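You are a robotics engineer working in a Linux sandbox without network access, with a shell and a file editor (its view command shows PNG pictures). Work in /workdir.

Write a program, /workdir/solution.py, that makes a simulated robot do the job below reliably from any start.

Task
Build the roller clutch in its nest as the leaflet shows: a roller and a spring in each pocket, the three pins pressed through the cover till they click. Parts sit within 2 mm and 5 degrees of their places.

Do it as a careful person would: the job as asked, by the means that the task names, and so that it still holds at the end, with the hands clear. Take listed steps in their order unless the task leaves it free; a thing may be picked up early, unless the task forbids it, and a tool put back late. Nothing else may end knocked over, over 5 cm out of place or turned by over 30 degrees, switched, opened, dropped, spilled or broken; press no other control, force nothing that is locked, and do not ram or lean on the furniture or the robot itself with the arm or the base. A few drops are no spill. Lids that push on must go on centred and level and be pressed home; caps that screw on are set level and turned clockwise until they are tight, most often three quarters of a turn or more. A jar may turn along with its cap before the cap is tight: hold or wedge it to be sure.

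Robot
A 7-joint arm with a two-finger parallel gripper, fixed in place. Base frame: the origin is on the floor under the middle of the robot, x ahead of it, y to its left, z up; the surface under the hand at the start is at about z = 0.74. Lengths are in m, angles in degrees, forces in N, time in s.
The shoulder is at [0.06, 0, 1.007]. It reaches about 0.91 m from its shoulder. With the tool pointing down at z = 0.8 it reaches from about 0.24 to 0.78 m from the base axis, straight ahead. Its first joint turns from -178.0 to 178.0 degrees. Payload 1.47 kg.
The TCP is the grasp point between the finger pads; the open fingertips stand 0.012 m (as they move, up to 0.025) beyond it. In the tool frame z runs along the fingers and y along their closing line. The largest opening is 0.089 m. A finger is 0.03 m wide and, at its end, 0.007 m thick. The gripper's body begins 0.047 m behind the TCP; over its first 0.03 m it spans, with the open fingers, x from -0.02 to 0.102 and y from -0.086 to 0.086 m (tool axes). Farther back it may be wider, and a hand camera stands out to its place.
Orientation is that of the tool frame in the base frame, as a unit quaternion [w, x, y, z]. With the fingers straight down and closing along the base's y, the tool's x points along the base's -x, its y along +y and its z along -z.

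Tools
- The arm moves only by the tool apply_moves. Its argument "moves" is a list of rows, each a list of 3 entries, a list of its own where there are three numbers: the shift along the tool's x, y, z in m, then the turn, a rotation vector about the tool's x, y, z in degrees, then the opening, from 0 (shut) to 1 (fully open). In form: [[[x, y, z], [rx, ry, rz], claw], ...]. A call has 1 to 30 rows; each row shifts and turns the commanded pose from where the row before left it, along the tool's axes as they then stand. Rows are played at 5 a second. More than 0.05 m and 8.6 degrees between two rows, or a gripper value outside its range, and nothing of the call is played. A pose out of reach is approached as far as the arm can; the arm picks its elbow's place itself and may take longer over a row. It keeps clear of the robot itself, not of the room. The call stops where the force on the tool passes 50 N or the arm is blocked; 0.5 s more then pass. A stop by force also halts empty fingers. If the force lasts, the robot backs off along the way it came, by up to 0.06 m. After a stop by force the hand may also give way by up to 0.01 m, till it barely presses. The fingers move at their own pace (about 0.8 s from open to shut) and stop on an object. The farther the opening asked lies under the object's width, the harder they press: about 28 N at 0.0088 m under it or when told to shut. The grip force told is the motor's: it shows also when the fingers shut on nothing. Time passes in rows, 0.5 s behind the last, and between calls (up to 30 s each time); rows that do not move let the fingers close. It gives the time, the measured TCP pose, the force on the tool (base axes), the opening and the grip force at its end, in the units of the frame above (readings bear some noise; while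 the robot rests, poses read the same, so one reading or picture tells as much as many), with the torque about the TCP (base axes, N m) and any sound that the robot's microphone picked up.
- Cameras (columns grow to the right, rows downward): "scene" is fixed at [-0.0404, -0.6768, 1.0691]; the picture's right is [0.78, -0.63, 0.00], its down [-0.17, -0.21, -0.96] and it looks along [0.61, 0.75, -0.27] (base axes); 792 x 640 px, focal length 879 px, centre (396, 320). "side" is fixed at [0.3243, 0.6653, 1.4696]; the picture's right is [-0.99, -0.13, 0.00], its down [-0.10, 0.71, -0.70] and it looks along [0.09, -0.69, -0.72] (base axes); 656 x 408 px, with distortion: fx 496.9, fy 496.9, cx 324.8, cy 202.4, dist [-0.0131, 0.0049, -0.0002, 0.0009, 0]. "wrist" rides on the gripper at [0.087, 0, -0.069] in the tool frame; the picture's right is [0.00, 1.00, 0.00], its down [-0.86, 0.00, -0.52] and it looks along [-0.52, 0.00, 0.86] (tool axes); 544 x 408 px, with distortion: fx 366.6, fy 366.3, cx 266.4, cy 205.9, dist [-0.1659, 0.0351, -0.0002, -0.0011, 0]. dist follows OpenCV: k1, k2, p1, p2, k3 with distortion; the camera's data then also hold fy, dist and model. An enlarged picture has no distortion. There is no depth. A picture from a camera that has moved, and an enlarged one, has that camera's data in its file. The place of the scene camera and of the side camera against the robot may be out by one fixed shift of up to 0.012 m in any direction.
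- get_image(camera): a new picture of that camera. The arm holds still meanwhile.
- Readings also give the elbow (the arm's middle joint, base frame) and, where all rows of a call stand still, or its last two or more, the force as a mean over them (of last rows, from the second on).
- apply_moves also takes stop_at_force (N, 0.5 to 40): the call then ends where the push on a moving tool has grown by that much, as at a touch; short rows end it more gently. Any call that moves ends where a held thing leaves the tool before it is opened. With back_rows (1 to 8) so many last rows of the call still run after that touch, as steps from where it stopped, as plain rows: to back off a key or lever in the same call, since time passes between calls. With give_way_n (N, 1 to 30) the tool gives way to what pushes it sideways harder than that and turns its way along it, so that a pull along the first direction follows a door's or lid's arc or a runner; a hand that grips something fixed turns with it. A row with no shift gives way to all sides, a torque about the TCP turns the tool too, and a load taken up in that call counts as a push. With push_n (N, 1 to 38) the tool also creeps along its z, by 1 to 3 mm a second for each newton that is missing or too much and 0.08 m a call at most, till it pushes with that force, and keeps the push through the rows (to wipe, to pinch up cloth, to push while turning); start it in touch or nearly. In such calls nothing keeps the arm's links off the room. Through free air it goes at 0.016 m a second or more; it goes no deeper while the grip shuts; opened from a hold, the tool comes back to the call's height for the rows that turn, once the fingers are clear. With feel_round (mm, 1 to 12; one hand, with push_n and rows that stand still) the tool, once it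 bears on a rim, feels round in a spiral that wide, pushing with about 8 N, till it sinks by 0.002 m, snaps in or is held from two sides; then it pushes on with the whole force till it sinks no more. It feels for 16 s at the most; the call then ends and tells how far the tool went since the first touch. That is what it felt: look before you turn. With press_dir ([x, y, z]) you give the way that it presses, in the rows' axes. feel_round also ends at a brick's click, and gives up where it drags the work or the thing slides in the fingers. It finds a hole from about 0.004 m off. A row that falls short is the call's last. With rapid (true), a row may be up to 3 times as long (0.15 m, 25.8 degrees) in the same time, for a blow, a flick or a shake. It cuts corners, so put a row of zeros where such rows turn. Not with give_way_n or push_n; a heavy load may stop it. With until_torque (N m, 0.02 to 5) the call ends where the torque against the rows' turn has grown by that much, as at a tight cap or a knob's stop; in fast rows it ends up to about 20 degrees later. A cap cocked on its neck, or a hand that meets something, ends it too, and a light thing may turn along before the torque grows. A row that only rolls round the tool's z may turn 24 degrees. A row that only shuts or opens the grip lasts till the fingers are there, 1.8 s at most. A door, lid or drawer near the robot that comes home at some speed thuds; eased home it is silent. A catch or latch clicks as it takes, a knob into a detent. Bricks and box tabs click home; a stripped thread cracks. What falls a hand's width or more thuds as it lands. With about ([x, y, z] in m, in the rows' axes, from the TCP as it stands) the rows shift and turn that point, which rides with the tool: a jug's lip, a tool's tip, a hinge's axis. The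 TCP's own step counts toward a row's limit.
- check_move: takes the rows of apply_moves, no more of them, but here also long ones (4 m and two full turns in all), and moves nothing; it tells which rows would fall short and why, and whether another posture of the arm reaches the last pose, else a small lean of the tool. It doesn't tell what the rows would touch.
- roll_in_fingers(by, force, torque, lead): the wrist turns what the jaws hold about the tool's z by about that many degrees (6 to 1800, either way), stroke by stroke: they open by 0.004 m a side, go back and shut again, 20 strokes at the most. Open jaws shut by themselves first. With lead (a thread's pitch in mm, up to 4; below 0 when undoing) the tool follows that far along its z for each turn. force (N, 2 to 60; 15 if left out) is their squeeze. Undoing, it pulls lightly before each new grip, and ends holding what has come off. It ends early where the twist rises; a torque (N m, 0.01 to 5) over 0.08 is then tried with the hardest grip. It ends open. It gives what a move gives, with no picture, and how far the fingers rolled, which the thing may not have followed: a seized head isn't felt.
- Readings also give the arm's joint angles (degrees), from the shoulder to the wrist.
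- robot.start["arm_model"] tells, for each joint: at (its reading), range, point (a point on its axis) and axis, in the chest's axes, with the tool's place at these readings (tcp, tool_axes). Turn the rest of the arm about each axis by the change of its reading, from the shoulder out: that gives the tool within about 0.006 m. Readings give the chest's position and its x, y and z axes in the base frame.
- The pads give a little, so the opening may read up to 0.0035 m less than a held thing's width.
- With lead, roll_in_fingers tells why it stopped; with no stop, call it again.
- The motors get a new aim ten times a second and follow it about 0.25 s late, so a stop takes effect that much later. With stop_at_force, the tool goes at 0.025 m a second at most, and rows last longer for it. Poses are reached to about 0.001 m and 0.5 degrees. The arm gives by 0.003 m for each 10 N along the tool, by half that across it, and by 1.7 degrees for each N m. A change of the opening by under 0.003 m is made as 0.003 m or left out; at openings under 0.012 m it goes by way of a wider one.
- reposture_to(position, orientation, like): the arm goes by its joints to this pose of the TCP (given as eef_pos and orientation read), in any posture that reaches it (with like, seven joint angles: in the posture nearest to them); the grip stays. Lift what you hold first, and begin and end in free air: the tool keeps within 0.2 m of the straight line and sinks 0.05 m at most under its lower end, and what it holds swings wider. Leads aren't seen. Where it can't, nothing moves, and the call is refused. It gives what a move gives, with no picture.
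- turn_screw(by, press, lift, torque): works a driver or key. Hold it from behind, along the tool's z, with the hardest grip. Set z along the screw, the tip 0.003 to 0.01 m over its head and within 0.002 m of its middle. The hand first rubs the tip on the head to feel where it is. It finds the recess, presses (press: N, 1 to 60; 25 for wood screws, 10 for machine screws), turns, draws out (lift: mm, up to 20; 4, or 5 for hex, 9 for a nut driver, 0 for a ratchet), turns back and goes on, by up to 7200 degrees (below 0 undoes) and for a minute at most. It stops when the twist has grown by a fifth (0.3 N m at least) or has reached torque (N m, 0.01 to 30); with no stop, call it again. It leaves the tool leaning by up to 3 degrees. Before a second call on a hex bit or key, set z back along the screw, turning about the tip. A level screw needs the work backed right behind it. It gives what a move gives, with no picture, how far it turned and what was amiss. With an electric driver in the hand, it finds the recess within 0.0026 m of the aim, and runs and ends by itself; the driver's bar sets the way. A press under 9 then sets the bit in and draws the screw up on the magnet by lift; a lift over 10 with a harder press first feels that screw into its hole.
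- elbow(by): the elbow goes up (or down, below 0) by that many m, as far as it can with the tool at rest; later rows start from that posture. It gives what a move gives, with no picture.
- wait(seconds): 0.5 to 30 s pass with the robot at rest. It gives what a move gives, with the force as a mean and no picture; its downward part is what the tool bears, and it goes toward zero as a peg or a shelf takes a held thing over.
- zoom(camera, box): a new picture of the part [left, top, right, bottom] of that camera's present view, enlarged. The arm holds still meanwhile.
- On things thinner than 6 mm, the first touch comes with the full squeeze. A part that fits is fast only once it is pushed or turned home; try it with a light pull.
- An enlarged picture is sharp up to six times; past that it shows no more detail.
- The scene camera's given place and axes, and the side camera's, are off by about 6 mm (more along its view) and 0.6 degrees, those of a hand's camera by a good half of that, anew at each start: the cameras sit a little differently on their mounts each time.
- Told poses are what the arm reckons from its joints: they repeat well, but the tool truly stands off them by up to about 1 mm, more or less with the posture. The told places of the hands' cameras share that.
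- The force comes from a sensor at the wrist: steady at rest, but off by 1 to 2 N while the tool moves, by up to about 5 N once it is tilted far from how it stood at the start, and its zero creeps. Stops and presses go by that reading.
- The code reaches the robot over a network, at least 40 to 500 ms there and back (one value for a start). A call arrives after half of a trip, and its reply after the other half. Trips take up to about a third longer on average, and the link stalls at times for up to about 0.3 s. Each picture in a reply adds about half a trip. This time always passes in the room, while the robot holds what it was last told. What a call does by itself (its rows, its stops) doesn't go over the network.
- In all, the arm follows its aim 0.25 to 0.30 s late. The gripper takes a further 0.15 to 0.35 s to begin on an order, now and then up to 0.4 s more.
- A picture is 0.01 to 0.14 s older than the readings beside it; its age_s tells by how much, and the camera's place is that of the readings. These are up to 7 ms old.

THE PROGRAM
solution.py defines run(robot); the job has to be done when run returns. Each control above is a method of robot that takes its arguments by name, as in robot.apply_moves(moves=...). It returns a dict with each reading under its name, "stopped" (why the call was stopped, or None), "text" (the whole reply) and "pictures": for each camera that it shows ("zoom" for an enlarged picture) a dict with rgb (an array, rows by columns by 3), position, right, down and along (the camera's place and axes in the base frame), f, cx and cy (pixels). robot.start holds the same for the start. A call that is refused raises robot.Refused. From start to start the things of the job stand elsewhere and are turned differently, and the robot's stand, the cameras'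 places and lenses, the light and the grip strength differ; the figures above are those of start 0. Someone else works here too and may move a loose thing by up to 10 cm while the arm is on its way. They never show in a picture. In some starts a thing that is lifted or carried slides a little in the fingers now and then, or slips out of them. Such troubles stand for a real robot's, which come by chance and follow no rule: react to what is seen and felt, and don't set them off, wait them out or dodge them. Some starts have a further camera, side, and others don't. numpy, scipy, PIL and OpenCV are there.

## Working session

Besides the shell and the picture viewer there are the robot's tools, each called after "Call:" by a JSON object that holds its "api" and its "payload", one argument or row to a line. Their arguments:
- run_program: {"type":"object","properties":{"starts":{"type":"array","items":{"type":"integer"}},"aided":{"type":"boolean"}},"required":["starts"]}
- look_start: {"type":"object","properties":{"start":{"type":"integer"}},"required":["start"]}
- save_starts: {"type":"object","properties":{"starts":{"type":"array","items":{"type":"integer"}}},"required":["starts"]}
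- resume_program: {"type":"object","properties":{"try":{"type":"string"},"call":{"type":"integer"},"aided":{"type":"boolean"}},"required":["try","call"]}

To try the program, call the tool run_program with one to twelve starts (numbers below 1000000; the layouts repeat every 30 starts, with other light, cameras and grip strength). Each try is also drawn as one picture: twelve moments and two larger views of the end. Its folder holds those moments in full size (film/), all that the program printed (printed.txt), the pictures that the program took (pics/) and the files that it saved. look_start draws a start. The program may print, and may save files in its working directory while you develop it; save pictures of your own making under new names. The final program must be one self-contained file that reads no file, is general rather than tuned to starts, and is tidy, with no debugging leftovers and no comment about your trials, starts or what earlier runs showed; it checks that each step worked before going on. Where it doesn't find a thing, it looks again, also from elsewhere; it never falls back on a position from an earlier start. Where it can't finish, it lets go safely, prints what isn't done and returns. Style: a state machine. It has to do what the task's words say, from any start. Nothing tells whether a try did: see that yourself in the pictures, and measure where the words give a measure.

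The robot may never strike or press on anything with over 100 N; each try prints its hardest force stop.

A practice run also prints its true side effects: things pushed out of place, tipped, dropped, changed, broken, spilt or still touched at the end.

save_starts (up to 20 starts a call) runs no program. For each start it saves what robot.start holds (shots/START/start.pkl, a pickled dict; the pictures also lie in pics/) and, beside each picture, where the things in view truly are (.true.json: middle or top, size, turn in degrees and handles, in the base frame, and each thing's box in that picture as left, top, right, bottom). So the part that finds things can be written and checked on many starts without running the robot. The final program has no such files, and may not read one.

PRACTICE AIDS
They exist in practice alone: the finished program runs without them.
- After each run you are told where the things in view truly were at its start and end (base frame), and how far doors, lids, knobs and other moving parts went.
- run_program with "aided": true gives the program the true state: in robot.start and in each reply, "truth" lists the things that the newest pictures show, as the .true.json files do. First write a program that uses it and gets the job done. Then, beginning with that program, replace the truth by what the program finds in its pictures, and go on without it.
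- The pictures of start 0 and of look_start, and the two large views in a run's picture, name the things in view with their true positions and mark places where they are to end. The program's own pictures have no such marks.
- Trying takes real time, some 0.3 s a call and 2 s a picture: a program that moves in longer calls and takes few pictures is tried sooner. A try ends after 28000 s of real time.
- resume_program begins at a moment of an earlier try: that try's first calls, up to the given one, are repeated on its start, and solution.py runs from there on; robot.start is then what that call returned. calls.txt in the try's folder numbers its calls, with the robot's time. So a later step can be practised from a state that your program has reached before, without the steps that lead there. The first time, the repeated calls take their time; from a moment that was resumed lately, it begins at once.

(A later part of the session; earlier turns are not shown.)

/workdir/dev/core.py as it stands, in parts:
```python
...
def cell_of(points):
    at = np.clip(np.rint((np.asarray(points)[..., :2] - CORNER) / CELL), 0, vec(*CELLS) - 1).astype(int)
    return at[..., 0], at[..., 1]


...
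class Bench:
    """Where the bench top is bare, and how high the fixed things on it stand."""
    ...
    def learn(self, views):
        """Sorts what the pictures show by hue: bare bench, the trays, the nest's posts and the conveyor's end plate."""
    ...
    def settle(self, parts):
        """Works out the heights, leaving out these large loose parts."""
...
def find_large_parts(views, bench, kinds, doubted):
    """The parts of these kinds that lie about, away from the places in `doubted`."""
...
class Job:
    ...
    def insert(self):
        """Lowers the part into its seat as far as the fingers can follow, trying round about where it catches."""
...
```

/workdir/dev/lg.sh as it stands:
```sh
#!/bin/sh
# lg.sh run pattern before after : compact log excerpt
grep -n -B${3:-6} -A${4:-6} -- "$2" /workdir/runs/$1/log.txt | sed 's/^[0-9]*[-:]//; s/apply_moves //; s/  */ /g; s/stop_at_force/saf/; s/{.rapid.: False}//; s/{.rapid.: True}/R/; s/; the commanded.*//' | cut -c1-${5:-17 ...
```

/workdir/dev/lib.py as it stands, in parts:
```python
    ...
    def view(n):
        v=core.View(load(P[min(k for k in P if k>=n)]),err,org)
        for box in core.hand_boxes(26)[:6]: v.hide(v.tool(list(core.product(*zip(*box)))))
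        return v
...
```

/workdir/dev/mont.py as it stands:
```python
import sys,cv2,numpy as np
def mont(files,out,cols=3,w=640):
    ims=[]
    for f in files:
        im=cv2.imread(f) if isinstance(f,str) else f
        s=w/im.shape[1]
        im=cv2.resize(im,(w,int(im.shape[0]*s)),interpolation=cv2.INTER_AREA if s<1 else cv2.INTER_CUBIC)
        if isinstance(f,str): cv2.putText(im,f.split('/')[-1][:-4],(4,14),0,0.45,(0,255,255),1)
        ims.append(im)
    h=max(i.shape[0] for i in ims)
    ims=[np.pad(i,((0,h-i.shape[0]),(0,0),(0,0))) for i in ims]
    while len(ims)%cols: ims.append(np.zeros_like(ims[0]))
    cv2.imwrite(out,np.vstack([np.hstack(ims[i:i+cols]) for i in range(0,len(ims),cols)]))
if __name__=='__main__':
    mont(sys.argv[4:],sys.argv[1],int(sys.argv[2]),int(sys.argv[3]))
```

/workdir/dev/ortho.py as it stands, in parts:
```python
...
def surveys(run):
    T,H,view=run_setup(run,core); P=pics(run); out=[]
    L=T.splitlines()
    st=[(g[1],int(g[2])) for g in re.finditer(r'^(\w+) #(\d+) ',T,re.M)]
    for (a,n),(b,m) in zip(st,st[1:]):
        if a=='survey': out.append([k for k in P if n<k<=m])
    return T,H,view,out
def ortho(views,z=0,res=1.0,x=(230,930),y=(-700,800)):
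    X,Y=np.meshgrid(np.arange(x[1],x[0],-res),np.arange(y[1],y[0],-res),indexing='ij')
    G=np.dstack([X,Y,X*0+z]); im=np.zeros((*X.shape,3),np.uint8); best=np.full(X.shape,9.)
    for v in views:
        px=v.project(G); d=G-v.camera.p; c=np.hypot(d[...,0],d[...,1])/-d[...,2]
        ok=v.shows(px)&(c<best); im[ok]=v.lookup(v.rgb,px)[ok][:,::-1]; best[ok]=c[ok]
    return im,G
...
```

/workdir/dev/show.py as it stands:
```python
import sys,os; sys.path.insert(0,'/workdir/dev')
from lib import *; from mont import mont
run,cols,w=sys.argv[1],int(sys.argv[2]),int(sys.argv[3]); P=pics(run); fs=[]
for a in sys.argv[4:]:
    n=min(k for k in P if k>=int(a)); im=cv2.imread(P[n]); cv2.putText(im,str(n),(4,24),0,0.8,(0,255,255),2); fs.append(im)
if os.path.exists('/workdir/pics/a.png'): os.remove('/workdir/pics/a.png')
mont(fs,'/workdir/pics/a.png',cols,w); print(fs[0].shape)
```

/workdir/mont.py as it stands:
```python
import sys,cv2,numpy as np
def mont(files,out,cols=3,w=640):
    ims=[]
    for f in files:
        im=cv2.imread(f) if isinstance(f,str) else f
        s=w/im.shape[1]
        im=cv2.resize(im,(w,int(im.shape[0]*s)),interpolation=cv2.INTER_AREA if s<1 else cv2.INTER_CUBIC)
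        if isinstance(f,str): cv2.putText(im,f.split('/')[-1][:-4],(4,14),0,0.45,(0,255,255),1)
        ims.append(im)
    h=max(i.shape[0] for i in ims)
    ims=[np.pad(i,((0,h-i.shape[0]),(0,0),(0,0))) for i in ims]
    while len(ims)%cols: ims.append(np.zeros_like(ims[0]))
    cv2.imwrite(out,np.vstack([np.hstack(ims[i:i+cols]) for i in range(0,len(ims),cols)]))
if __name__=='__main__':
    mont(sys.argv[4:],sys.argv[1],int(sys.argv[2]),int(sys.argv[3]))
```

Call:
{"api": "run_program", "payload": {
  "starts": [1,20,22,23,24,25,26,27,29,15],
  "aided": true
}}

```text
start 1: the program ran to its end; ended at 1468 s after 1042 calls; force stops 0; side effects: none; picture: runs/023_start1/film.png
truly, at the start (base frame, m): clutch roller middle [0.406, 0.254, 0.749], turned 108.0 degrees; accordion spring middle [0.475, 0.301, 0.749], turned -85.0 degrees; clutch roller middle [0.7, 0.258, 0.746], turned 41.0 degrees; accordion spring middle [0.438, 0.454, 0.749], turned 30.0 degrees; clutch roller middle [0.616, 0.015, 0.749], turned 126.0 degrees; accordion spring middle [0.776, 0.285, 0.749], turned 45.0 degrees; clutch roller middle [0.446, 0.223, 0.749], turned 169.0 degrees; accordion spring middle [0.65, 0.17, 0.749], turned -12.0 degrees; clutch roller middle [0.477, 0.222, 0.749], turned -18.0 degrees; accordion spring middle [0.457, 0.405, 0.749], turned -127.0 degrees; clutch roller middle [0.349, 0.249, 0.749], turned -166.0 degrees; accordion spring middle [0.408, 0.308, 0.749], turned 148.0 degrees; bronze thrust ring middle [0.684, 0.294, 0.744], turned -168.0 degrees; inner race middle [0.459, -0.007, 0.757], turned 65.0 degrees; clutch cover middle [0.4, 0.107, 0.748], turned -28.0 degrees; locking pin middle [0.621, -0.075, 0.752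], turned -145.0 degrees
truly, at the end (base frame, m): clutch roller middle [0.568, 0.09, 0.773], turned 156.0 degrees; accordion spring middle [0.547, 0.095, 0.773], turned -149.0 degrees; clutch roller middle [0.594, 0.104, 0.773], turned 147.0 degrees; accordion spring middle [0.536, 0.126, 0.773], turned -29.0 degrees; clutch roller middle [0.594, 0.135, 0.773], turned -149.0 degrees; accordion spring middle [0.589, 0.145, 0.773], turned 30.0 degrees; clutch roller middle [0.568, 0.149, 0.773], turned 118.0 degrees; accordion spring middle [0.557, 0.15, 0.773], turned 90.0 degrees; clutch roller middle [0.541, 0.104, 0.773], turned -16.0 degrees; accordion spring middle [0.578, 0.089, 0.773], turned -90.0 degrees; clutch roller middle [0.542, 0.135, 0.773], turned 129.0 degrees; accordion spring middle [0.6, 0.114, 0.773], turned 151.0 degrees; bronze thrust ring middle [0.568, 0.12, 0.76], turned 66.0 degrees; inner race middle [0.568, 0.12, 0.781], turned 78.0 degrees; clutch cover middle [0.569, 0.12, 0.793], turned -90.0 degrees; locking pin middle [0.526, 0.114, 0.787], turned -136.0 degrees
carry: the part slipped out of the fingers
pick: the fingers met something on their way down to the pin
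pick: the fingers closed to 0.0 mm, not on the pin
pick: the fingers closed to 0.0 mm, not on the pin
approach: the pin is not where it was seen
approach: the pin is not where it was seen
approach: the pin is not where it was seen
Not done: pin

start 20: the program ran to its end; ended at 1367 s after 1160 calls; force stops 0; side effects: none; picture: runs/023_start20/film.png
truly, at the start (base frame, m): clutch roller middle [0.672, 0.163, 0.749], turned -25.0 degrees; accordion spring middle [0.763, 0.321, 0.749], turned -170.0 degrees; clutch roller middle [0.719, 0.142, 0.749], turned -63.0 degrees; accordion spring middle [0.529, 0.405, 0.749], turned -133.0 degrees; clutch roller middle [0.697, -0.003, 0.749], turned 87.0 degrees; accordion spring middle [0.679, 0.258, 0.749], turned -166.0 degrees; clutch roller middle [0.718, 0.264, 0.749], turned 149.0 degrees; accordion spring middle [0.698, 0.23, 0.749], turned -4.0 degrees; clutch roller middle [0.679, 0.198, 0.749], turned -51.0 degrees; accordion spring middle [0.463, 0.246, 0.749], turned 123.0 degrees; clutch roller middle [0.42, 0.181, 0.749], turned 109.0 degrees; accordion spring middle [0.716, 0.044, 0.749], turned -141.0 degrees; bronze thrust ring middle [0.427, 0.018, 0.744], turned -69.0 degrees; inner race middle [0.414, 0.105, 0.757], turned 107.0 degrees; clutch cover middle [0.594, -0.105, 0.748], turned -178.0 degrees; locking pin middle [0.702, -0.066, 0.752], turned -14.0 degrees
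truly, at the end (base frame, m): clutch roller middle [0.542, 0.085, 0.773], turned -72.0 degrees; accordion spring middle [0.557, 0.101, 0.773], turned 92.0 degrees; clutch roller middle [0.568, 0.101, 0.773], turned 154.0 degrees; accordion spring middle [0.529, 0.405, 0.749], turned -133.0 degrees; clutch roller middle [0.594, 0.055, 0.773], turned 13.0 degrees; accordion spring middle [0.547, 0.045, 0.773], turned -148.0 degrees; clutch roller middle [0.569, 0.039, 0.773], turned -122.0 degrees; accordion spring middle [0.579, 0.039, 0.773], turned 90.0 degrees; clutch roller middle [0.595, 0.085, 0.773], turned -9.0 degrees; accordion spring middle [0.6, 0.064, 0.773], turned 151.0 degrees; clutch roller middle [0.542, 0.055, 0.773], turned 110.0 degrees; accordion spring middle [0.536, 0.076, 0.773], turned 150.0 degrees; bronze thrust ring middle [0.568, 0.07, 0.76], turned -60.0 degrees; inner race middle [0.568, 0.07, 0.781], turned 94.0 degrees; clutch cover middle [0.594, -0.105, 0.748], turned -178.0 degrees; locking pin middle [0.702, -0.066, 0.752], turned -14.0 degrees
pick: the fingers met something on their way down to the spring
approach: the spring cannot be grasped where it is
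approach: the spring cannot be grasped where it is
approach: the spring cannot be grasped where it is
approach: the spring cannot be grasped where it is
approach: the spring cannot be grasped where it is
No spring can be found and fetched.
Not done: spring, cover, pin, pin, pin

start 22: the program ran to its end; ended at 1494 s after 1130 calls; force stops 0; side effects: none; picture: runs/023_start22/film.png
truly, at the start (base frame, m): clutch roller middle [0.681, 0.114, 0.749], turned 58.0 degrees; accordion spring middle [0.451, 0.017, 0.749], turned -86.0 degrees; clutch roller middle [0.389, 0.189, 0.749], turned -91.0 degrees; accordion spring middle [0.375, 0.079, 0.749], turned 22.0 degrees; clutch roller middle [0.694, 0.002, 0.749], turned 33.0 degrees; accordion spring middle [0.724, -0.008, 0.749], turned -63.0 degrees; clutch roller middle [0.546, -0.138, 0.749], turned 74.0 degrees; accordion spring middle [0.524, 0.289, 0.749], turned -85.0 degrees; clutch roller middle [0.458, 0.303, 0.749], turned -114.0 degrees; accordion spring middle [0.444, 0.078, 0.749], turned 123.0 degrees; clutch roller middle [0.716, 0.291, 0.749], turned 109.0 degrees; accordion spring middle [0.464, 0.133, 0.749], turned -98.0 degrees; bronze thrust ring middle [0.304, -0.219, 0.744], turned 31.0 degrees; inner race middle [0.481, -0.43, 0.757], turned 117.0 degrees; clutch cover middle [0.639, -0.19, 0.748], turned -10.0 degrees; locking pin middle [0.713, -0.098, 0.752], turned -145.0 degrees
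truly, at the end (base frame, m): clutch roller middle [0.568, -0.06, 0.773], turned 136.0 degrees; accordion spring middle [0.451, 0.017, 0.749], turned -86.0 degrees; clutch roller middle [0.567, 0.001, 0.773], turned 155.0 degrees; accordion spring middle [0.375, 0.079, 0.749], turned 22.0 degrees; clutch roller middle [0.542, -0.014, 0.773], turned 7.0 degrees; accordion spring middle [0.724, -0.008, 0.749], turned -63.0 degrees; clutch roller middle [0.594, -0.045, 0.773], turned 71.0 degrees; accordion spring middle [0.513, 0.263, 0.745], turned 155.0 degrees; clutch roller middle [0.542, -0.046, 0.773], turned -129.0 degrees; accordion spring middle [0.444, 0.078, 0.749], turned 123.0 degrees; clutch roller middle [0.521, 0.309, 0.746], turned 139.0 degrees; accordion spring middle [0.464, 0.133, 0.749], turned -98.0 degrees; bronze thrust ring middle [0.568, -0.03, 0.76], turned 66.0 degrees; inner race middle [0.568, -0.029, 0.781], turned 164.0 degrees; clutch cover middle [0.639, -0.19, 0.748], turned -10.0 degrees; locking pin middle [0.713, -0.098, 0.752], turned -145.0 degrees
set_down: the part slipped out of the fingers
approach: the roller cannot be grasped where it is
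approach: the roller cannot be grasped where it is
approach: the roller is not where it was seen
approach: the roller cannot be grasped where it is
approach: the roller cannot be grasped where it is
approach: the roller cannot be grasped where it is
Not done: roller, spring, spring, spring, spring, spring, spring, cover, pin, pin, pin

start 23: the program ran to its end; ended at 2279 s after 1652 calls; force stops 0; side effects: none; picture: runs/023_start23/film.png
truly, at the start (base frame, m): clutch roller middle [0.435, 0.049, 0.749], turned -121.0 degrees; accordion spring middle [0.484, 0.137, 0.749], turned 70.0 degrees; clutch roller middle [0.448, 0.239, 0.749], turned 109.0 degrees; accordion spring middle [0.602, 0.439, 0.749], turned 81.0 degrees; clutch roller middle [0.709, 0.396, 0.749], turned -45.0 degrees; accordion spring middle [0.485, 0.244, 0.749], turned 125.0 degrees; clutch roller middle [0.722, 0.227, 0.749], turned -8.0 degrees; accordion spring middle [0.407, 0.444, 0.749], turned 8.0 degrees; clutch roller middle [0.435, 0.273, 0.749], turned -105.0 degrees; accordion spring middle [0.691, 0.128, 0.749], turned -133.0 degrees; clutch roller middle [0.688, 0.014, 0.749], turned 40.0 degrees; accordion spring middle [0.654, 0.219, 0.749], turned -84.0 degrees; bronze thrust ring middle [0.431, -0.033, 0.744], turned 81.0 degrees; inner race middle [0.433, -0.311, 0.757], turned -20.0 degrees; clutch cover middle [0.575, -0.058, 0.748], turned -26.0 degrees; locking pin middle [0.472, -0.171, 0.752], turned 48.0 degrees
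truly, at the end (base frame, m): clutch roller middle [0.594, 0.135, 0.773], turned -102.0 degrees; accordion spring middle [0.557, 0.15, 0.773], turned 89.0 degrees; clutch roller middle [0.567, 0.09, 0.773], turned 171.0 degrees; accordion spring middle [0.579, 0.089, 0.773], turned 90.0 degrees; clutch roller middle [0.541, 0.135, 0.773], turned -150.0 degrees; accordion spring middle [0.589, 0.144, 0.773], turned -151.0 degrees; clutch roller middle [0.568, 0.15, 0.773], turned -16.0 degrees; accordion spring middle [0.6, 0.114, 0.773], turned -30.0 degrees; clutch roller middle [0.594, 0.105, 0.773], turned -169.0 degrees; accordion spring middle [0.547, 0.095, 0.773], turned -151.0 degrees; clutch roller middle [0.542, 0.104, 0.773], turned 71.0 degrees; accordion spring middle [0.536, 0.126, 0.773], turned 150.0 degrees; bronze thrust ring middle [0.568, 0.12, 0.76], turned 105.0 degrees; inner race middle [0.568, 0.12, 0.781], turned 32.0 degrees; clutch cover middle [0.569, 0.12, 0.793], turned 31.0 degrees; locking pin middle [0.575, 0.117, 0.757], turned 123.0 degrees
carry: the part slipped out of the fingers
check: the pin is not seen in its place
press: the top of the pin is 9.0 mm off its height
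press: the top of the pin is 10.7 mm off its height
approach: the pin is not where it was seen
approach: the pin is not where it was seen
approach: the pin is not where it was seen
approach: the pin is not where it was seen
approach: the pin is not where it was seen
No pin can be found and fetched.
Not done: pin, pin

start 24: the program ran to its end; ended at 1255 s after 984 calls; force stops 0; side effects: none; picture: runs/023_start24/film.png
truly, at the start (base frame, m): clutch roller middle [0.731, 0.094, 0.749], turned 73.0 degrees; accordion spring middle [0.614, 0.104, 0.749], turned -53.0 degrees; clutch roller middle [0.633, -0.341, 0.749], turned 84.0 degrees; accordion spring middle [0.693, -0.341, 0.749], turned 94.0 degrees; clutch roller middle [0.519, 0.065, 0.749], turned -73.0 degrees; accordion spring middle [0.472, -0.153, 0.749], turned 37.0 degrees; clutch roller middle [0.41, 0.114, 0.749], turned 83.0 degrees; accordion spring middle [0.612, -0.13, 0.749], turned 119.0 degrees; clutch roller middle [0.719, -0.061, 0.749], turned 140.0 degrees; accordion spring middle [0.693, -0.157, 0.749], turned 95.0 degrees; clutch roller middle [0.711, -0.309, 0.749], turned 92.0 degrees; accordion spring middle [0.337, -0.045, 0.749], turned -42.0 degrees; bronze thrust ring middle [0.403, -0.327, 0.744], turned 28.0 degrees; inner race middle [0.444, -0.556, 0.757], turned 176.0 degrees; clutch cover middle [0.534, -0.392, 0.748], turned 79.0 degrees; locking pin middle [0.45, -0.5, 0.752], turned -8.0 degrees
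truly, at the end (base frame, m): clutch roller middle [0.568, -0.26, 0.773], turned 67.0 degrees; accordion spring middle [0.614, 0.104, 0.749], turned -53.0 degrees; clutch roller middle [0.568, -0.2, 0.773], turned 32.0 degrees; accordion spring middle [0.556, -0.199, 0.773], turned 90.0 degrees; clutch roller middle [0.594, -0.215, 0.773], turned -51.0 degrees; accordion spring middle [0.536, -0.225, 0.773], turned -30.0 degrees; clutch roller middle [0.541, -0.246, 0.773], turned 89.0 degrees; accordion spring middle [0.579, -0.261, 0.773], turned 92.0 degrees; clutch roller middle [0.542, -0.215, 0.773], turned -170.0 degrees; accordion spring middle [0.547, -0.255, 0.773], turned -150.0 degrees; clutch roller middle [0.594, -0.244, 0.773], turned 124.0 degrees; accordion spring middle [0.337, -0.045, 0.749], turned -42.0 degrees; bronze thrust ring middle [0.568, -0.23, 0.76], turned 43.0 degrees; inner race middle [0.568, -0.23, 0.781], turned -149.0 degrees; clutch cover middle [0.534, -0.392, 0.748], turned 79.0 degrees; locking pin middle [0.45, -0.5, 0.752], turned -8.0 degrees
approach: the spring cannot be grasped where it is
pick: the fingers met something on their way down to the spring
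approach: the spring cannot be grasped where it is
approach: the spring cannot be grasped where it is
pick: the fingers met something on their way down to the spring
approach: the spring cannot be grasped where it is
approach: the spring cannot be grasped where it is
approach: the spring cannot be grasped where it is
Not done: spring, spring, cover, pin, pin, pin

start 25: the program ran to its end; ended at 1325 s after 752 calls; force stops 0; side effects: none; picture: runs/023_start25/film.png
truly, at the start (base frame, m): clutch roller middle [0.715, 0.099, 0.749], turned -157.0 degrees; accordion spring middle [0.673, 0.291, 0.749], turned -64.0 degrees; clutch roller middle [0.468, 0.151, 0.749], turned 16.0 degrees; accordion spring middle [0.692, 0.195, 0.749], turned 89.0 degrees; clutch roller middle [0.667, -0.042, 0.749], turned 149.0 degrees; accordion spring middle [0.68, 0.222, 0.749], turned 7.0 degrees; clutch roller middle [0.677, 0.053, 0.749], turned -156.0 degrees; accordion spring middle [0.679, 0.128, 0.749], turned -125.0 degrees; clutch roller middle [0.717, 0.368, 0.749], turned 132.0 degrees; accordion spring middle [0.495, 0.193, 0.749], turned 162.0 degrees; clutch roller middle [0.686, -0.163, 0.749], turned 179.0 degrees; accordion spring middle [0.364, 0.117, 0.749], turned 133.0 degrees; bronze thrust ring middle [0.725, -0.22, 0.744], turned -55.0 degrees; inner race middle [0.384, -0.016, 0.757], turned -26.0 degrees; clutch cover middle [0.532, -0.093, 0.748], turned 96.0 degrees; locking pin middle [0.614, -0.069, 0.752], turned -110.0 degrees
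truly, at the end (base frame, m): clutch roller middle [0.568, 0.1, 0.773], turned -175.0 degrees; accordion spring middle [0.6, 0.064, 0.773], turned 149.0 degrees; clutch roller middle [0.569, 0.039, 0.773], turned 93.0 degrees; accordion spring middle [0.548, 0.045, 0.773], turned 31.0 degrees; clutch roller middle [0.595, 0.085, 0.773], turned 177.0 degrees; accordion spring middle [0.557, 0.101, 0.773], turned -87.0 degrees; clutch roller middle [0.542, 0.084, 0.773], turned 169.0 degrees; accordion spring middle [0.536, 0.075, 0.773], turned 150.0 degrees; clutch roller middle [0.594, 0.054, 0.773], turned 90.0 degrees; accordion spring middle [0.579, 0.039, 0.773], turned -89.0 degrees; clutch roller middle [0.542, 0.054, 0.773], turned -127.0 degrees; accordion spring middle [0.589, 0.094, 0.773], turned -150.0 degrees; bronze thrust ring middle [0.568, 0.07, 0.76], turned -26.0 degrees; inner race middle [0.568, 0.07, 0.781], turned -18.0 degrees; clutch cover middle [0.568, 0.07, 0.793], turned 150.0 degrees; locking pin middle [0.594, 0.037, 0.786], turned -152.0 degrees
set_down: the part slipped out of the fingers
carry: the part slipped out of the fingers
The clutch is built.

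start 26: the program ran to its end; ended at 939 s after 592 calls; force stops 0; side effects: none; picture: runs/023_start26/film.png
truly, at the start (base frame, m): clutch roller middle [0.758, 0.315, 0.749], turned 9.0 degrees; accordion spring middle [0.442, 0.131, 0.749], turned -173.0 degrees; clutch roller middle [0.721, 0.15, 0.749], turned -65.0 degrees; accordion spring middle [0.741, 0.233, 0.749], turned 25.0 degrees; clutch roller middle [0.764, 0.427, 0.749], turned -113.0 degrees; accordion spring middle [0.735, 0.061, 0.749], turned -36.0 degrees; clutch roller middle [0.467, 0.097, 0.749], turned -41.0 degrees; accordion spring middle [0.424, 0.346, 0.749], turned 61.0 degrees; clutch roller middle [0.558, 0.019, 0.749], turned -79.0 degrees; accordion spring middle [0.76, 0.131, 0.749], turned -148.0 degrees; clutch roller middle [0.504, 0.1, 0.749], turned -144.0 degrees; accordion spring middle [0.482, 0.207, 0.749], turned 0.0 degrees; bronze thrust ring middle [0.475, -0.169, 0.744], turned -115.0 degrees; inner race middle [0.748, -0.123, 0.757], turned -174.0 degrees; clutch cover middle [0.398, -0.043, 0.748], turned 97.0 degrees; locking pin middle [0.485, -0.272, 0.752], turned 166.0 degrees
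truly, at the end (base frame, m): clutch roller middle [0.619, 0.089, 0.773], turned 34.0 degrees; accordion spring middle [0.608, 0.15, 0.773], turned -90.0 degrees; clutch roller middle [0.619, 0.15, 0.773], turned 33.0 degrees; accordion spring middle [0.629, 0.089, 0.773], turned 91.0 degrees; clutch roller middle [0.592, 0.135, 0.773], turned 139.0 degrees; accordion spring middle [0.65, 0.114, 0.773], turned -29.0 degrees; clutch roller middle [0.592, 0.105, 0.773], turned -23.0 degrees; accordion spring middle [0.639, 0.145, 0.773], turned 30.0 degrees; clutch roller middle [0.644, 0.135, 0.773], turned -50.0 degrees; accordion spring middle [0.586, 0.125, 0.773], turned 150.0 degrees; clutch roller middle [0.644, 0.105, 0.773], turned 166.0 degrees; accordion spring middle [0.597, 0.096, 0.773], turned 29.0 degrees; bronze thrust ring middle [0.618, 0.12, 0.76], turned -83.0 degrees; inner race middle [0.618, 0.119, 0.781], turned -171.0 degrees; clutch cover middle [0.618, 0.12, 0.793], turned 150.0 degrees; locking pin middle [0.634, 0.159, 0.787], turned -95.0 degrees
The clutch is built.

start 27: the program ran to its end; ended at 948 s after 561 calls; force stops 0; side effects: none; picture: runs/023_start27/film.png
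truly, at the start (base frame, m): clutch roller middle [0.675, 0.228, 0.749], turned 129.0 degrees; accordion spring middle [0.357, 0.144, 0.749], turned -56.0 degrees; clutch roller middle [0.45, 0.263, 0.749], turned 1.0 degrees; accordion spring middle [0.73, 0.092, 0.749], turned 104.0 degrees; clutch roller middle [0.653, 0.338, 0.749], turned 143.0 degrees; accordion spring middle [0.684, 0.09, 0.749], turned 53.0 degrees; clutch roller middle [0.554, -0.152, 0.749], turned 85.0 degrees; accordion spring middle [0.541, 0.318, 0.749], turned -46.0 degrees; clutch roller middle [0.417, -0.012, 0.749], turned -113.0 degrees; accordion spring middle [0.667, 0.154, 0.749], turned 88.0 degrees; clutch roller middle [0.368, 0.053, 0.749], turned 141.0 degrees; accordion spring middle [0.738, -0.07, 0.749], turned -86.0 degrees; bronze thrust ring middle [0.705, -0.332, 0.744], turned 100.0 degrees; inner race middle [0.679, -0.015, 0.757], turned 161.0 degrees; clutch cover middle [0.643, -0.167, 0.748], turned 13.0 degrees; locking pin middle [0.524, -0.064, 0.752], turned -100.0 degrees
truly, at the end (base frame, m): clutch roller middle [0.568, -0.011, 0.773], turned -162.0 degrees; accordion spring middle [0.6, 0.014, 0.773], turned -28.0 degrees; clutch roller middle [0.594, 0.005, 0.773], turned -58.0 degrees; accordion spring middle [0.536, 0.026, 0.773], turned 152.0 degrees; clutch roller middle [0.542, 0.035, 0.773], turned 89.0 degrees; accordion spring middle [0.547, -0.005, 0.773], turned 30.0 degrees; clutch roller middle [0.542, 0.005, 0.773], turned 153.0 degrees; accordion spring middle [0.558, 0.051, 0.773], turned -88.0 degrees; clutch roller middle [0.595, 0.035, 0.773], turned -86.0 degrees; accordion spring middle [0.589, 0.045, 0.773], turned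 30.0 degrees; clutch roller middle [0.568, 0.05, 0.773], turned 40.0 degrees; accordion spring middle [0.579, -0.011, 0.773], turned 90.0 degrees; bronze thrust ring middle [0.568, 0.02, 0.76], turned 133.0 degrees; inner race middle [0.568, 0.02, 0.781], turned 164.0 degrees; clutch cover middle [0.569, 0.02, 0.793], turned 30.0 degrees; locking pin middle [0.594, -0.013, 0.786], turned -141.0 degrees
The clutch is built.

start 29: the program ran to its end; ended at 898 s after 635 calls; force stops 0; side effects: none; picture: runs/023_start29/film.png
truly, at the start (base frame, m): clutch roller middle [0.498, 0.424, 0.749], turned -166.0 degrees; accordion spring middle [0.748, 0.283, 0.749], turned -7.0 degrees; clutch roller middle [0.689, -0.022, 0.749], turned 125.0 degrees; accordion spring middle [0.715, 0.174, 0.749], turned -159.0 degrees; clutch roller middle [0.391, 0.203, 0.749], turned 74.0 degrees; accordion spring middle [0.483, 0.082, 0.749], turned 84.0 degrees; clutch roller middle [0.38, 0.259, 0.749], turned -117.0 degrees; accordion spring middle [0.729, 0.437, 0.749], turned -28.0 degrees; clutch roller middle [0.478, -0.011, 0.749], turned 138.0 degrees; accordion spring middle [0.649, 0.041, 0.749], turned -92.0 degrees; clutch roller middle [0.695, 0.03, 0.749], turned 24.0 degrees; accordion spring middle [0.567, 0.22, 0.749], turned -10.0 degrees; bronze thrust ring middle [0.428, 0.133, 0.744], turned 21.0 degrees; inner race middle [0.474, -0.087, 0.757], turned -28.0 degrees; clutch cover middle [0.584, -0.051, 0.748], turned 99.0 degrees; locking pin middle [0.724, 0.113, 0.752], turned -16.0 degrees
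truly, at the end (base frame, m): clutch roller middle [0.568, 0.15, 0.773], turned -113.0 degrees; accordion spring middle [0.589, 0.145, 0.773], turned 29.0 degrees; clutch roller middle [0.542, 0.105, 0.773], turned 149.0 degrees; accordion spring middle [0.547, 0.096, 0.773], turned -149.0 degrees; clutch roller middle [0.568, 0.089, 0.773], turned 129.0 degrees; accordion spring middle [0.579, 0.089, 0.773], turned 90.0 degrees; clutch roller middle [0.542, 0.136, 0.773], turned 169.0 degrees; accordion spring middle [0.536, 0.125, 0.773], turned 150.0 degrees; clutch roller middle [0.594, 0.104, 0.773], turned 136.0 degrees; accordion spring middle [0.6, 0.114, 0.773], turned 150.0 degrees; clutch roller middle [0.594, 0.136, 0.773], turned 48.0 degrees; accordion spring middle [0.557, 0.15, 0.773], turned 91.0 degrees; bronze thrust ring middle [0.568, 0.12, 0.76], turned 9.0 degrees; inner race middle [0.569, 0.12, 0.781], turned -5.0 degrees; clutch cover middle [0.568, 0.12, 0.793], turned 150.0 degrees; locking pin middle [0.527, 0.114, 0.787], turned -78.0 degrees
pick: the fingers closed to 0.0 mm, not on the ring
The clutch is built.

start 15: the program ran to its end; ended at 844 s after 584 calls; force stops 0; side effects: none; picture: runs/023_start15/film.png
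truly, at the start (base frame, m): clutch roller middle [0.45, 0.267, 0.749], turned -81.0 degrees; accordion spring middle [0.401, 0.083, 0.749], turned 12.0 degrees; clutch roller middle [0.46, -0.04, 0.749], turned 104.0 degrees; accordion spring middle [0.67, 0.15, 0.749], turned 92.0 degrees; clutch roller middle [0.689, 0.309, 0.749], turned -158.0 degrees; accordion spring middle [0.703, 0.227, 0.749], turned -2.0 degrees; clutch roller middle [0.515, 0.402, 0.749], turned 67.0 degrees; accordion spring middle [0.563, -0.043, 0.749], turned -158.0 degrees; clutch roller middle [0.709, 0.02, 0.749], turned -47.0 degrees; accordion spring middle [0.725, 0.087, 0.749], turned -41.0 degrees; clutch roller middle [0.737, 0.167, 0.749], turned 17.0 degrees; accordion spring middle [0.458, 0.07, 0.749], turned -139.0 degrees; bronze thrust ring middle [0.532, -0.106, 0.744], turned -91.0 degrees; inner race middle [0.444, -0.225, 0.757], turned 39.0 degrees; clutch cover middle [0.681, -0.076, 0.748], turned 5.0 degrees; locking pin middle [0.659, -0.322, 0.752], turned -103.0 degrees
truly, at the end (base frame, m): clutch roller middle [0.594, 0.086, 0.773], turned -82.0 degrees; accordion spring middle [0.579, 0.039, 0.773], turned 92.0 degrees; clutch roller middle [0.542, 0.055, 0.773], turned 88.0 degrees; accordion spring middle [0.589, 0.095, 0.773], turned 27.0 degrees; clutch roller middle [0.568, 0.04, 0.773], turned -96.0 degrees; accordion spring middle [0.558, 0.1, 0.773], turned -90.0 degrees; clutch roller middle [0.542, 0.086, 0.773], turned -50.0 degrees; accordion spring middle [0.547, 0.045, 0.773], turned -150.0 degrees; clutch roller middle [0.594, 0.056, 0.773], turned -152.0 degrees; accordion spring middle [0.537, 0.077, 0.773], turned -31.0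 degrees; clutch roller middle [0.568, 0.101, 0.773], turned -147.0 degrees; accordion spring middle [0.6, 0.065, 0.773], turned 151.0 degrees; bronze thrust ring middle [0.568, 0.07, 0.76], turned -67.0 degrees; inner race middle [0.568, 0.07, 0.781], turned 76.0 degrees; clutch cover middle [0.568, 0.07, 0.793], turned 30.0 degrees; locking pin middle [0.584, 0.109, 0.787], turned -9.0 degrees
pick: the fingers closed to 0.0 mm, not on the ring
The clutch is built.
```

```bash
cd /workdir; python3 dev/sum.py 023 | cut -c1-900
```

```text
== 023_start1 cpu 239 MB 328 done 17 clock 1467.8
  [erect roller6 p63] [shift spring8 p0] [shift spring13 p20] 
  !pin15#440 carry the part slipped [unseen pin17#568] [shift pin17 p0] 
  !pin17#572 pick the fingers met something on their way down to the pin [stray pin [525.4 114.8 62.6] y180 t178 s0.43] [erect pin17 p-27] 
  !pin17#638 pick the fingers closed to 0.0 mm, not on the pin [stray pin [525.4 114.8 62.3] y180 t178 s0.43] [stray pin [525.4 114.5 62.7] y180 t178 s0.43] [erect pin17 p-27] 
  !pin17#760 pick the fingers closed to 0.0 mm, not on the pin [unwind] [stray pin [525.6 114.5 63. ] y180 t178 s0.44] [unseen pin17#825] [shift pin17 p0] [slid pin17#836 x-0.7 z-1.4 r4 s0.70] [unseen pin17#845] 
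  !pin17#845 approach the pin is not where it was seen [stray pin [525.5 114.7 62.7] y-180 t178 s0.44] [unseen pin17#908] 
  !pin17#912 approach the pin is not where it was seen [stray pin [525.7 114.5 63.3] y-180 t178 s0.39] [unseen pin17#975] [stray pin [525.2 114.9 62.6] y180 t178 s0.39] [unseen pin17#1035] 
  !pin17#1035 approach the pin is not where it was seen 
  t 0.1 -0.1 -0.2 -0.6 -0.5 0. | yaw -0.0(-0) 1.3(1) 1.4(2) 0.2(-0) 1.6(1) 0.2(-0) -0.5(-38) | snaps 2
== 023_start15 cpu 100 MB 334 done 18 clock 844.3
  
  !ring0#75 pick the fingers closed to 0.0 mm, not on the ring [shift spring9 p20] 
  t -0.5 -0.4 0. 0.4 1. 0.5 | yaw -0.2(0) -0.6(-1) -0.0(0) 2.2(2) 1.0(1) -2.5(-3) 0.1(-39) | snaps 3
== 023_start20 cpu 359 MB 330 done 13 clock 1367.3
  [shift spring8 p0] 
  !spring8#245 pick the fingers met something on their way down to the spring [shift spring8 p20] [nudge spring9] 
  !spring12#425 approach the spring cannot be grasped where it is [stray spring [579.2 38.7 53. ] y91 t0 s0.32] [stray spring [539.2 79.2 47.9] y149 t93 s0.37] 
  !spring13#577 approach the spring cannot be grasped where it is [stray spring [539.1 79.1 48.2] y149 t93 s0.36] [stray spring [539.1 79.3 47.7] y148 t94 s0.32] 
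  !spring13#709 approach the spring cannot be grasped where it is [stray spring [539.2 79.4 47.6] y148 t94 s0.36] [stray spring [539.1 79. 47.9] y148 t93 s0.35] [stray spring [539.1 79.2 48. ] y149 t93 s0.36] 
  !spring13#896 approach the spring cannot be grasped where it is [stray spring [579.4 39.6 53.6] y91 t0 s0.36] [stray spring [546.2 49.6 48.5] y-153 t82 s0.32] 
  !spring13#1027 approach the spring cannot be grasped where it is [unwind] [stray spring [546. 49.7 48.2] y-153 t82 s0.32] [stray spring [539.1 79.3 47.2] y149 t93 s0.36] 
  t -0.6 0.1 -0. 0.9 0.4 -0.4 | yaw 1.9(2) -0.0(-0) 2.1(2) 0.0(-0) 0.9(1) | snaps 0
== 023_start22 cpu 414 MB 329 done 7 clock 1494.1
  [shift roller5 p10] 
  !roller5#186 set_down the part slipped [stray roller [591.9 -44.2 41.9] y-22 t90 s0.32] 
  !roller7#347 approach the roller cannot be grasped where it is [unwind] [stray roller [564.7 0.5 47.3] y-0 t87 s0.31] [unseen roller7#419] x3 [unwind] [unseen roller7#487] x2 
  !roller7#493 approach the roller cannot be grasped where it is [unseen roller7#563] x6 [unwind] [unseen roller7#587] x3 [stray roller [592.1 -41.7 48. ] y-23 t94 s0.31] [unseen roller7#658] 
  !roller7#658 approach the roller is not where it was seen [stray roller [591.8 -41.6 48.7] y-23 t94 s0.32] [unwind] [unseen roller7#729] [unwind] [unseen roller7#735] x2 
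  !roller7#745 approach the roller cannot be grasped where it is [stray roller [562.2 0.6 46.4] y-178 t94 s0.30] [unseen roller7#815] x7 [unwind] [unseen roller7#843] x3 [stray roller [558.1 -1.7 41.6] y-87 t96 s0.30] [unseen roller7#912] x4 
  !roller7#928 approach the roller cannot be grasped where it is [unwind] [stray roller [558.1 -1.9 41.9] y-86 t96 s0.30] [unseen roller7#1000] [unwind] [unseen roller7#1004] x14 
  !roller7#1123 approach the roller cannot be grasped where it is 
  t 1.2 -0.3 0.4 0. 0.3 | yaw | snaps 0
== 023_start23 cpu 415 MB 331 done 16 clock 2278.7
  [shift roller3 p20] 
  !spring13#376 carry the part slipped [stray spring [596.2 109.6 49.2] y92 t95 s0.38] [shift spring13 p0] [erect spring13 p63] [pin15 0.8,-0.] [pin15 PROUD -1.4] 
  !pin15#596 check the pin is not seen in its place [MISSED pin [575 117 17 ] r7 y129 0 t83] [pin15 PROUD 9.0] 
  !pin15#686 press the top of the pin is 9.0 mm off its height [unwind] [stray pin [583.5 158.7 57.9] y88 t22 s0.36] [MISSED pin [575 117 17 ] r7 y123 0 t79] [pin15 -0.,-1.6] [pin15 PROUD 10.7] 
  !pin15#872 press the top of the pin is 10.7 mm off its height [unwind] [MISSED pin [575 117 17 ] r6 y123 0 t79] [unseen pin16#956] [MISSED pin [575 117 17 ] r6 y123 0 t79] [unseen pin16#1016] [MISSED pin [575 117 17 ] r6 y123 0 t79] [unseen pin16#1076] [MISSED pin [575 117 17 ] r6 y123 0 t79] [unseen pin16#1136] 
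  !pin16#1136 approach the pin is not where it was seen [MISSED pin [575 117 17 ] r6 y123 0 t79] [unseen pin16#1200] x2 
  !pin16#1204 approach the pin is not where it was seen [MISSED pin [575 117 17 ] r6 y123 0 t79] [unseen pin16#1268] [unwind] [unseen pin16#1272] 
  !pin16#1272 approach the pin is not where it was seen [MISSED pin [575 117 17 ] r6 y123 0 t79] x2 [unseen pin16#1392] [MISSED pin [575 117 17 ] r6 y123 0 t79] [unseen pin16#1451] 
  !pin16#1451 approach the pin is not where it was seen [MISSED pin [575 117 17 ] r6 y123 0 t79] [unseen pin16#1515] [unwind] [unseen pin16#1519] [MISSED pin [575 117 17 ] r6 y123 0 t79] [unseen pin16#1580] x2 
  !pin16#1584 approach the pin
  t -0.6 0.1 0.6 -0.4 0. -0.2 | yaw -1.4(-1) -0.2(0) -1.3(-1) -0.2(0) -0.3(0) -1.6(-2) 0.0(-34) | snaps 1
== 023_start24 cpu 305 MB 315 done 12 clock 1255.0
  [shift roller6 p10] 
  !spring8#247 approach the spring cannot be grasped where it is [shift spring8 p0] 
  !spring8#323 pick the fingers met something on their way down to the spring [shift spring8 p10] [nudge spring8] [nudge spring9] 
  !spring12#507 approach the spring cannot be grasped where it is [stray spring [ 540. -220.7 46.4] y145 t88 s0.33] 
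  !spring12#584 approach the spring cannot be grasped where it is [shift spring12 p0] 
  !spring12#660 pick the fingers met something on their way down to the spring [stray spring [ 540.1 -220.2 46.6] y146 t95 s0.35] 
  !spring12#732 approach the spring cannot be grasped where it is [stray spring [ 557.2 -198. 53.6] y92 t0 s0.31] [stray spring [ 557.1 -198.1 53.1] y93 t0 s0.30] 
  !spring12#905 approach the spring cannot be grasped where it is [stray spring [ 540.5 -221.3 48.3] y-29 t89 s0.30] 
  !spring12#977 approach the spring cannot be grasped where it is 
  t -0.6 -0.5 0.2 0.6 1.1 0.3 | yaw 0.5(0) 0.3(0) -0.5(0) 1.6(2) | snaps 0
== 023_start25 cpu 111 MB 331 done 18 clock 1324.4
  [ring0 -0.,0.8] [shift roller2 p20] 
  !roller2#146 set_down the part slipped [stray roller [591.2 53.1 41.9] y157 t85 s0.32] 
  !roller2#219 carry the part slipped [stray roller [591.3 53. 41.9] y157 t85 s0.30] [erect roller4 p63] [shift roller6 p0] [erect roller6 p63] [nudge spring9] [shift pin16 p10] 
  t -0.4 0.8 0.6 0.6 -0.5 -0.5 | yaw 2.5(3) 0.1(0) 0.4(0) 1.0(1) -1.1(-1) -0.2(0) 0.7(-38) | snaps 3
== 023_start26 cpu 46 MB 325 done 18 clock 938.7
  [shift roller3 p30] [slid roller3#140 x-3.9 z-1.5 r-12 s0.64 true[ 1.1 0.3 -0.2] t0] [shift roller5 p20] [shift spring9 p20] [nudge spring9] [shift spring11 p10] [nudge spring13] 
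  t -0.4 -0.5 -0.3 0.8 0.4 0.1 | yaw -0.2(-0) -0.9(-0) -1.1(-1) 1.2(1) 0.4(1) -0.8(-0) 0.1(-39) | snaps 3
== 023_start27 cpu 47 MB 324 done 18 clock 947.6
  [shift ring0 p10] [nudge spring10] [nudge spring11] [nudge spring13] 
  t -0.5 -0.5 -0.6 0.4 0.7 -0.5 | yaw 1.9(2) 1.6(2) 0.1(-0) -0.2(-0) 1.9(2) -0.5(-1) 0.8(-38) | snaps 3
== 023_start29 cpu 100 MB 328 done 18 clock 898.4
  
  !ring0#74 pick the fingers closed to 0.0 mm, not on the ring [unwind] [shift spring8 p0] [shift spring9 p30] [nudge spring9] [nudge spring11] [spring12 0.,0. slant] [shift spring13 p20] 
  t 1.3 -0.3 -0.8 -0.3 -0.1 1.3 | yaw 0.8(2) 0.5(1) 1.5(2) 0.8(1) 0.0(1) -0.2(-0) 0.6(-38) | snaps 3
```

```bash
cd /workdir && dev/lg.sh 023_start20 'pick #[0-9]* spring8' 5 5 150 | sed 's/J\[.*\]//' | head -14;  dev/lg.sh 023_start20 'cannot be grasped' 4 0 150 | sed 's/J\[.*\]//' | head -6; dev/lg.sh 023_start24 'met something\|cannot be grasped' 7 0 150 | sed 's/J\[.*\]//' | head -42; dev/lg.sh 023_start22 'set_down #[0-9]* roller5' 8 3 150 | sed 's/J\[.*\]//' | head -14
```

```text
approach #241 spring8
 #242 t330.6 n9 R p[462.2 389.4 95. ] e[ 0.3 0.7 -0.4] w25.7 F[-0.2, 0.1, -0.2]  
 #244 t332.8 n7 R p[505.9 398.8 95.2] e[ 0.6 -0.1 -0.2] w25.7 F[-0.1, -0.2, -0.4]  
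 inspect spring [529. 405.3 10.2] y47 t0 s0.83 foot 0.7 moved [0.7 1. 0.2] true[529. 405. 9.] y-133.0 t0
 grasp shift [520.11 395.82 38.9 ] tw6 pitch0 c4.12 o14
pick #245 spring8
 #246 t336.0 n8 R p[519.5 396. 88.5] e[-0.6 0.2 0.1] w13.5 F[0.0, -0.4, -0.1]  
 #247 t337.4 n26 {'saf': 4} p[519.7 395.9 85.4] e[-0.4 0.1 46.5] w13.5 F[-0.1, -0.3, 0.0]  stopped in row 4: the force on 
!! pick Mishap('the fingers met something on their way down to the spring')
recover #247 spring8
 #248 t339.0 n3 p[519.7 396. 85.5] e[0. 0.1 0.1] w21.5 F[-0.2, -0.2, 0.1]  
-
approach #318 spring8
 #319 t410.8 n8 R p[677.5 306.4 48.5] e[ 0. -0.2 -0.4] w25.7 F[0.0, 0.0, 0.1]  
 #426 t567.0 elbow n0 {'by': 0.3} p[555.8 12.2 110.6] e[0.3 0.2 0.6] w25.7 F[-0.3, -0.5, -0.1]  
 #427 t571.6 n17 R p[437.7 386.5 39.4] e[-1. -0.6 -0.4] w25.7 F[-0.3, -0.2, 0.0]  
 #429 t573.8 n7 R p[483.4 395.4 100.2] e[-0.4 -0.3 0.5] w25.7 F[-0.3, 0.1, 0.1]  
 inspect spring [528.8 405.3 10.6] y46 t0 s0.81 foot 1.1 moved [0.5 1.1 0.8] true[529. 405. 9.] y-133.0 t0
!! approach Mishap('the spring cannot be grasped where it is')
-
 seat roller5 1 d[-0.6 0.6 0. ] y0.0 s0.80 true[-0.5 -0.4 -0.5] y37 t0
 seat roller6 1 d[-0.3 1.2 0. ] y0.0 s0.83 true[-1.3 0.8 -0.5] y34 t0
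 seat roller7 1 d[0.5 0.4 0. ] y0.0 s0.79 true[-0.7 0.4 -0.5] y39 t0
approach #247 spring8
 #248 t370.5 n16 R p[336.3 35.7 53.2] e[-0.5 -0.1 -0.3] w26.5 F[0.4, -0.3, 0.3]  
 #250 t372.8 n7 R p[352.5 -7.8 56.2] e[-0.6 -0.7 -0.3] w26.5 F[0.6, -0.3, 0.2]  
 inspect spring [337.5 -44.6 9.8] y138 t0 s0.82 foot 0.3 moved [-0.2 -0.2 -0.2] true[337. -45. 9.] y-42.0 t0
!! approach Mishap('the spring cannot be grasped where it is')
-
 #320 t453.6 n9 R p[572. 156.9 94.6] e[-0.9 -0.3 -0.9] w26.5 F[0.3, -0.3, -0.1]  
 #322 t455.9 n7 R p[600. 122.1 95.5] e[-0.5 -0.1 0. ] w26.5 F[0.3, -0.2, -0.3]  
 inspect spring [614.6 103.7 9.3] y128 t0 s0.78 foot -0.2 moved [-0.4 0.1 -1. ] true[614. 104. 9.] y-53.0 t0
 grasp shift [622.61 93.48 38.9 ] tw-62 pitch0 c4.29 o14
pick #323 spring8
 #324 t458.8 n7 R p[622.4 93.2 88.1] e[-0.2 -0.2 -0.4] w14.3 F[0.2, -0.4, -0.1]  
 #325 t460.5 n26 {'saf': 4} p[622.6 92.9 84.1] e[ 0. -0.6 45.2] w14.3 F[0.1, -1.0, 0.6]  stopped in row 6: the force on
!! pick Mishap('the fingers met something on their way down to the spring')
-
approach #507 spring12
 #508 t712.4 n18 R p[545.9 44.4 62.6] e[-0. -0.2 -0.2] w25.5 F[0.1, -0.4, 0.0]  
 #510 t714.7 n7 R p[581.3 74.5 95.4] e[ 0.5 0.1 -0.2] w25.5 F[0.0, -0.6, -0.1]  
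 inspect spring [614.5 103.8 9.9] y127 t0 s0.89 foot 0.4 moved [-0.7 -0.2 0.2] true[614. 104. 9.] y-53.0 t0
 #512 t718.5 n11 R p[662.6 27.6 53.2] e[-0.1 -0.7 -0.2] w25.5 F[0.5, 0.0, -0.1]  
 #514 t720.9 n7 R p[644. 66. 81.7] e[ 0.6 0.5 -0.3] w25.5 F[0.5, -0.3, 0.0]  
 inspect spring [614.5 104. 9.6] y127 t0 s0.76 foot 0.1 moved [-0. 0.2 0.1] true[614. 104. 9.] y-53.0 t0
!! approach Mishap('the spring cannot be grasped where it is')
-
 #583 t789.1 n6 R p[ 570.8 -208.2 165. ] e[0.8 0.2 0.2] w25.5 F[0.7, -0.3, 0.4]  
 stray spring [ 540. -220.7 46.4] y145 t88 s0.33
 parts cover [ 533.8 -392.2 8.6] y117 t0 s0.50 | spring [337.5 -44.2 10.4] y138 t0 s0.73 | spring [615.1 103.7 9.9] y128 t0 s0.72 | pin [ 629.5 -456.2
approach #584 spring12
 #585 t796.4 n10 R p[327.5 36. 38.7] e[-1.1 -1.2 -1.1] w25.5 F[0.5, -0.5, 0.7]  
 #587 t800.7 n17 R p[353.1 -7.1 56.4] e[ 0.3 -0.3 -0.5] w25.5 F[0.7, -0.7, 0.6]  
 inspect spring [337.5 -44.4 10. ] y137 t0 s0.77 foot 0.5 moved [-0. -0.2 -0.4] true[337. -45. 9.] y-42.0 t0
!! approach Mishap('the spring cannot be grasped where it is')
-
 #657 t876.9 n16 R p[658.2 28.1 62.7] e[-0.3 -0.6 -1.2] w25.5 F[0.3, -0.3, 0.3]  
 #659 t879.2 n7 R p[645.5 66.8 81.9] e[-0.2 0.4 -0. ] w25.5 F[0.4, -0.5, 0.2]  
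 inspect spring [614.5 104. 9.5] y127 t0 s0.73 foot -0.0 moved [-0.8 0.5 -1.1] true[614. 104. 9.] y-53.0 t0
 grasp shift [622.3 93.56 38.9 ] tw117 pitch0 c4.48 o14
pick #660 spring12
 #661 t882.3 n8 R p[622.3 93.6 87.7] e[-0. -0. -0.8] w13.6 F[0.4, -0.3, 0.4]  
 #180 t252.4 n9 R p[659.9 236.8 62.4] e[0.3 0.7 1. ] w25.8 F[-0.2, 0.2, -0.1]  
 #182 t254.6 n7 R p[692.8 268.5 55.3] e[ 0.4 -0.4 0.3] w25.8 F[-0.3, 0.3, 0.2]  
 inspect roller [715.9 291.7 10.4] y0 t0 s0.82 foot 0.9 moved [0.9 0.2 0.5] true[716. 291. 9.] y109.0 t0
 grasp shift [708.49 284.32 34.49] tw21 pitch10 c3.54 o22
pick #183 roller5
 #184 t257.0 n7 R p[708.8 284.5 55.2] e[ 0.3 0.2 -0.2] w22.1 F[-0.1, 0.2, 0.0]  
 #185 t260.0 n12 {'saf': 4} p[709. 284.4 34.9] e[0.5 0. 0.4] w22.1 F[0.1, 0.3, 0.1]  
 #186 t261.8 n3 p[709. 284.4 35. ] e[0.5 0. 0.5] w11.9 F[0.0, 0.3, 0.2]  
set_down #186 roller5
 #187 t264.5 n16  p[453.3 276.9 108.7] e[29.4 6.9 61.7] w0.0 F[0.2, 0.5, -0.8]  stopped in row 11: the held thing left the
!! set_down Mishap('the part slipped out of the fingers')
recover #187 roller5
```

```bash
cd /workdir && python3 dev/show.py 023_start20 3 520 243 245 428 && cp pics/a.png /tmp/a1.png && python3 dev/show.py 023_start24 3 520 321 323 509 && python3 - <<'E'
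import cv2,numpy as np
a,b=cv2.imread('/tmp/a1.png'),cv2.imread('/workdir/pics/a.png'); cv2.imwrite('/workdir/pics/a.png',np.vstack([a,b]))
E
cat > dev/o2.py <<'E'
import sys,os; sys.path.insert(0,'/workdir/dev')
from ortho import *
# o2.py z half run:k:x:y ...   ortho crop + height map
z,half=float(sys.argv[1]),float(sys.argv[2]); ims=[]
for a in sys.argv[3:]:
    run,k,x,y=a.split(':'); k,x,y=int(k),float(x),float(y); T,H,view,S=surveys(run)
    V=[view(n) for n in S[0]]; b=Bench(H,V); b.learn(V); b.settle(find_large_parts(V,b,['cover','race','ring'],[]))
    if k: V=[view(n) for n in S[k]]; b.learn(V); b.settle([])
    im,G=ortho(V,z=z,res=half/190,y=(y-half,y+half),x=(x-half,x+half))
    h=b.heights[cell_of(G)]; hm=cv2.applyColorMap(np.uint8(np.clip(h*3.2,0,255)),cv2.COLORMAP_JET); hm[h==0]=0
    ims+=[im,cv2.addWeighted(im,.7,hm,.4,0)]
from mont import mont
mont(ims,'/workdir/pics/b.png',4,380)
E
rm -f pics/b.png; python3 dev/o2.py 0 130 023_start20:0:529:405 023_start24:0:614:104 023_start24:0:337:-45 023_start22:1:521:309
```

```text
(410, 544, 3)
(410, 544, 3)
```

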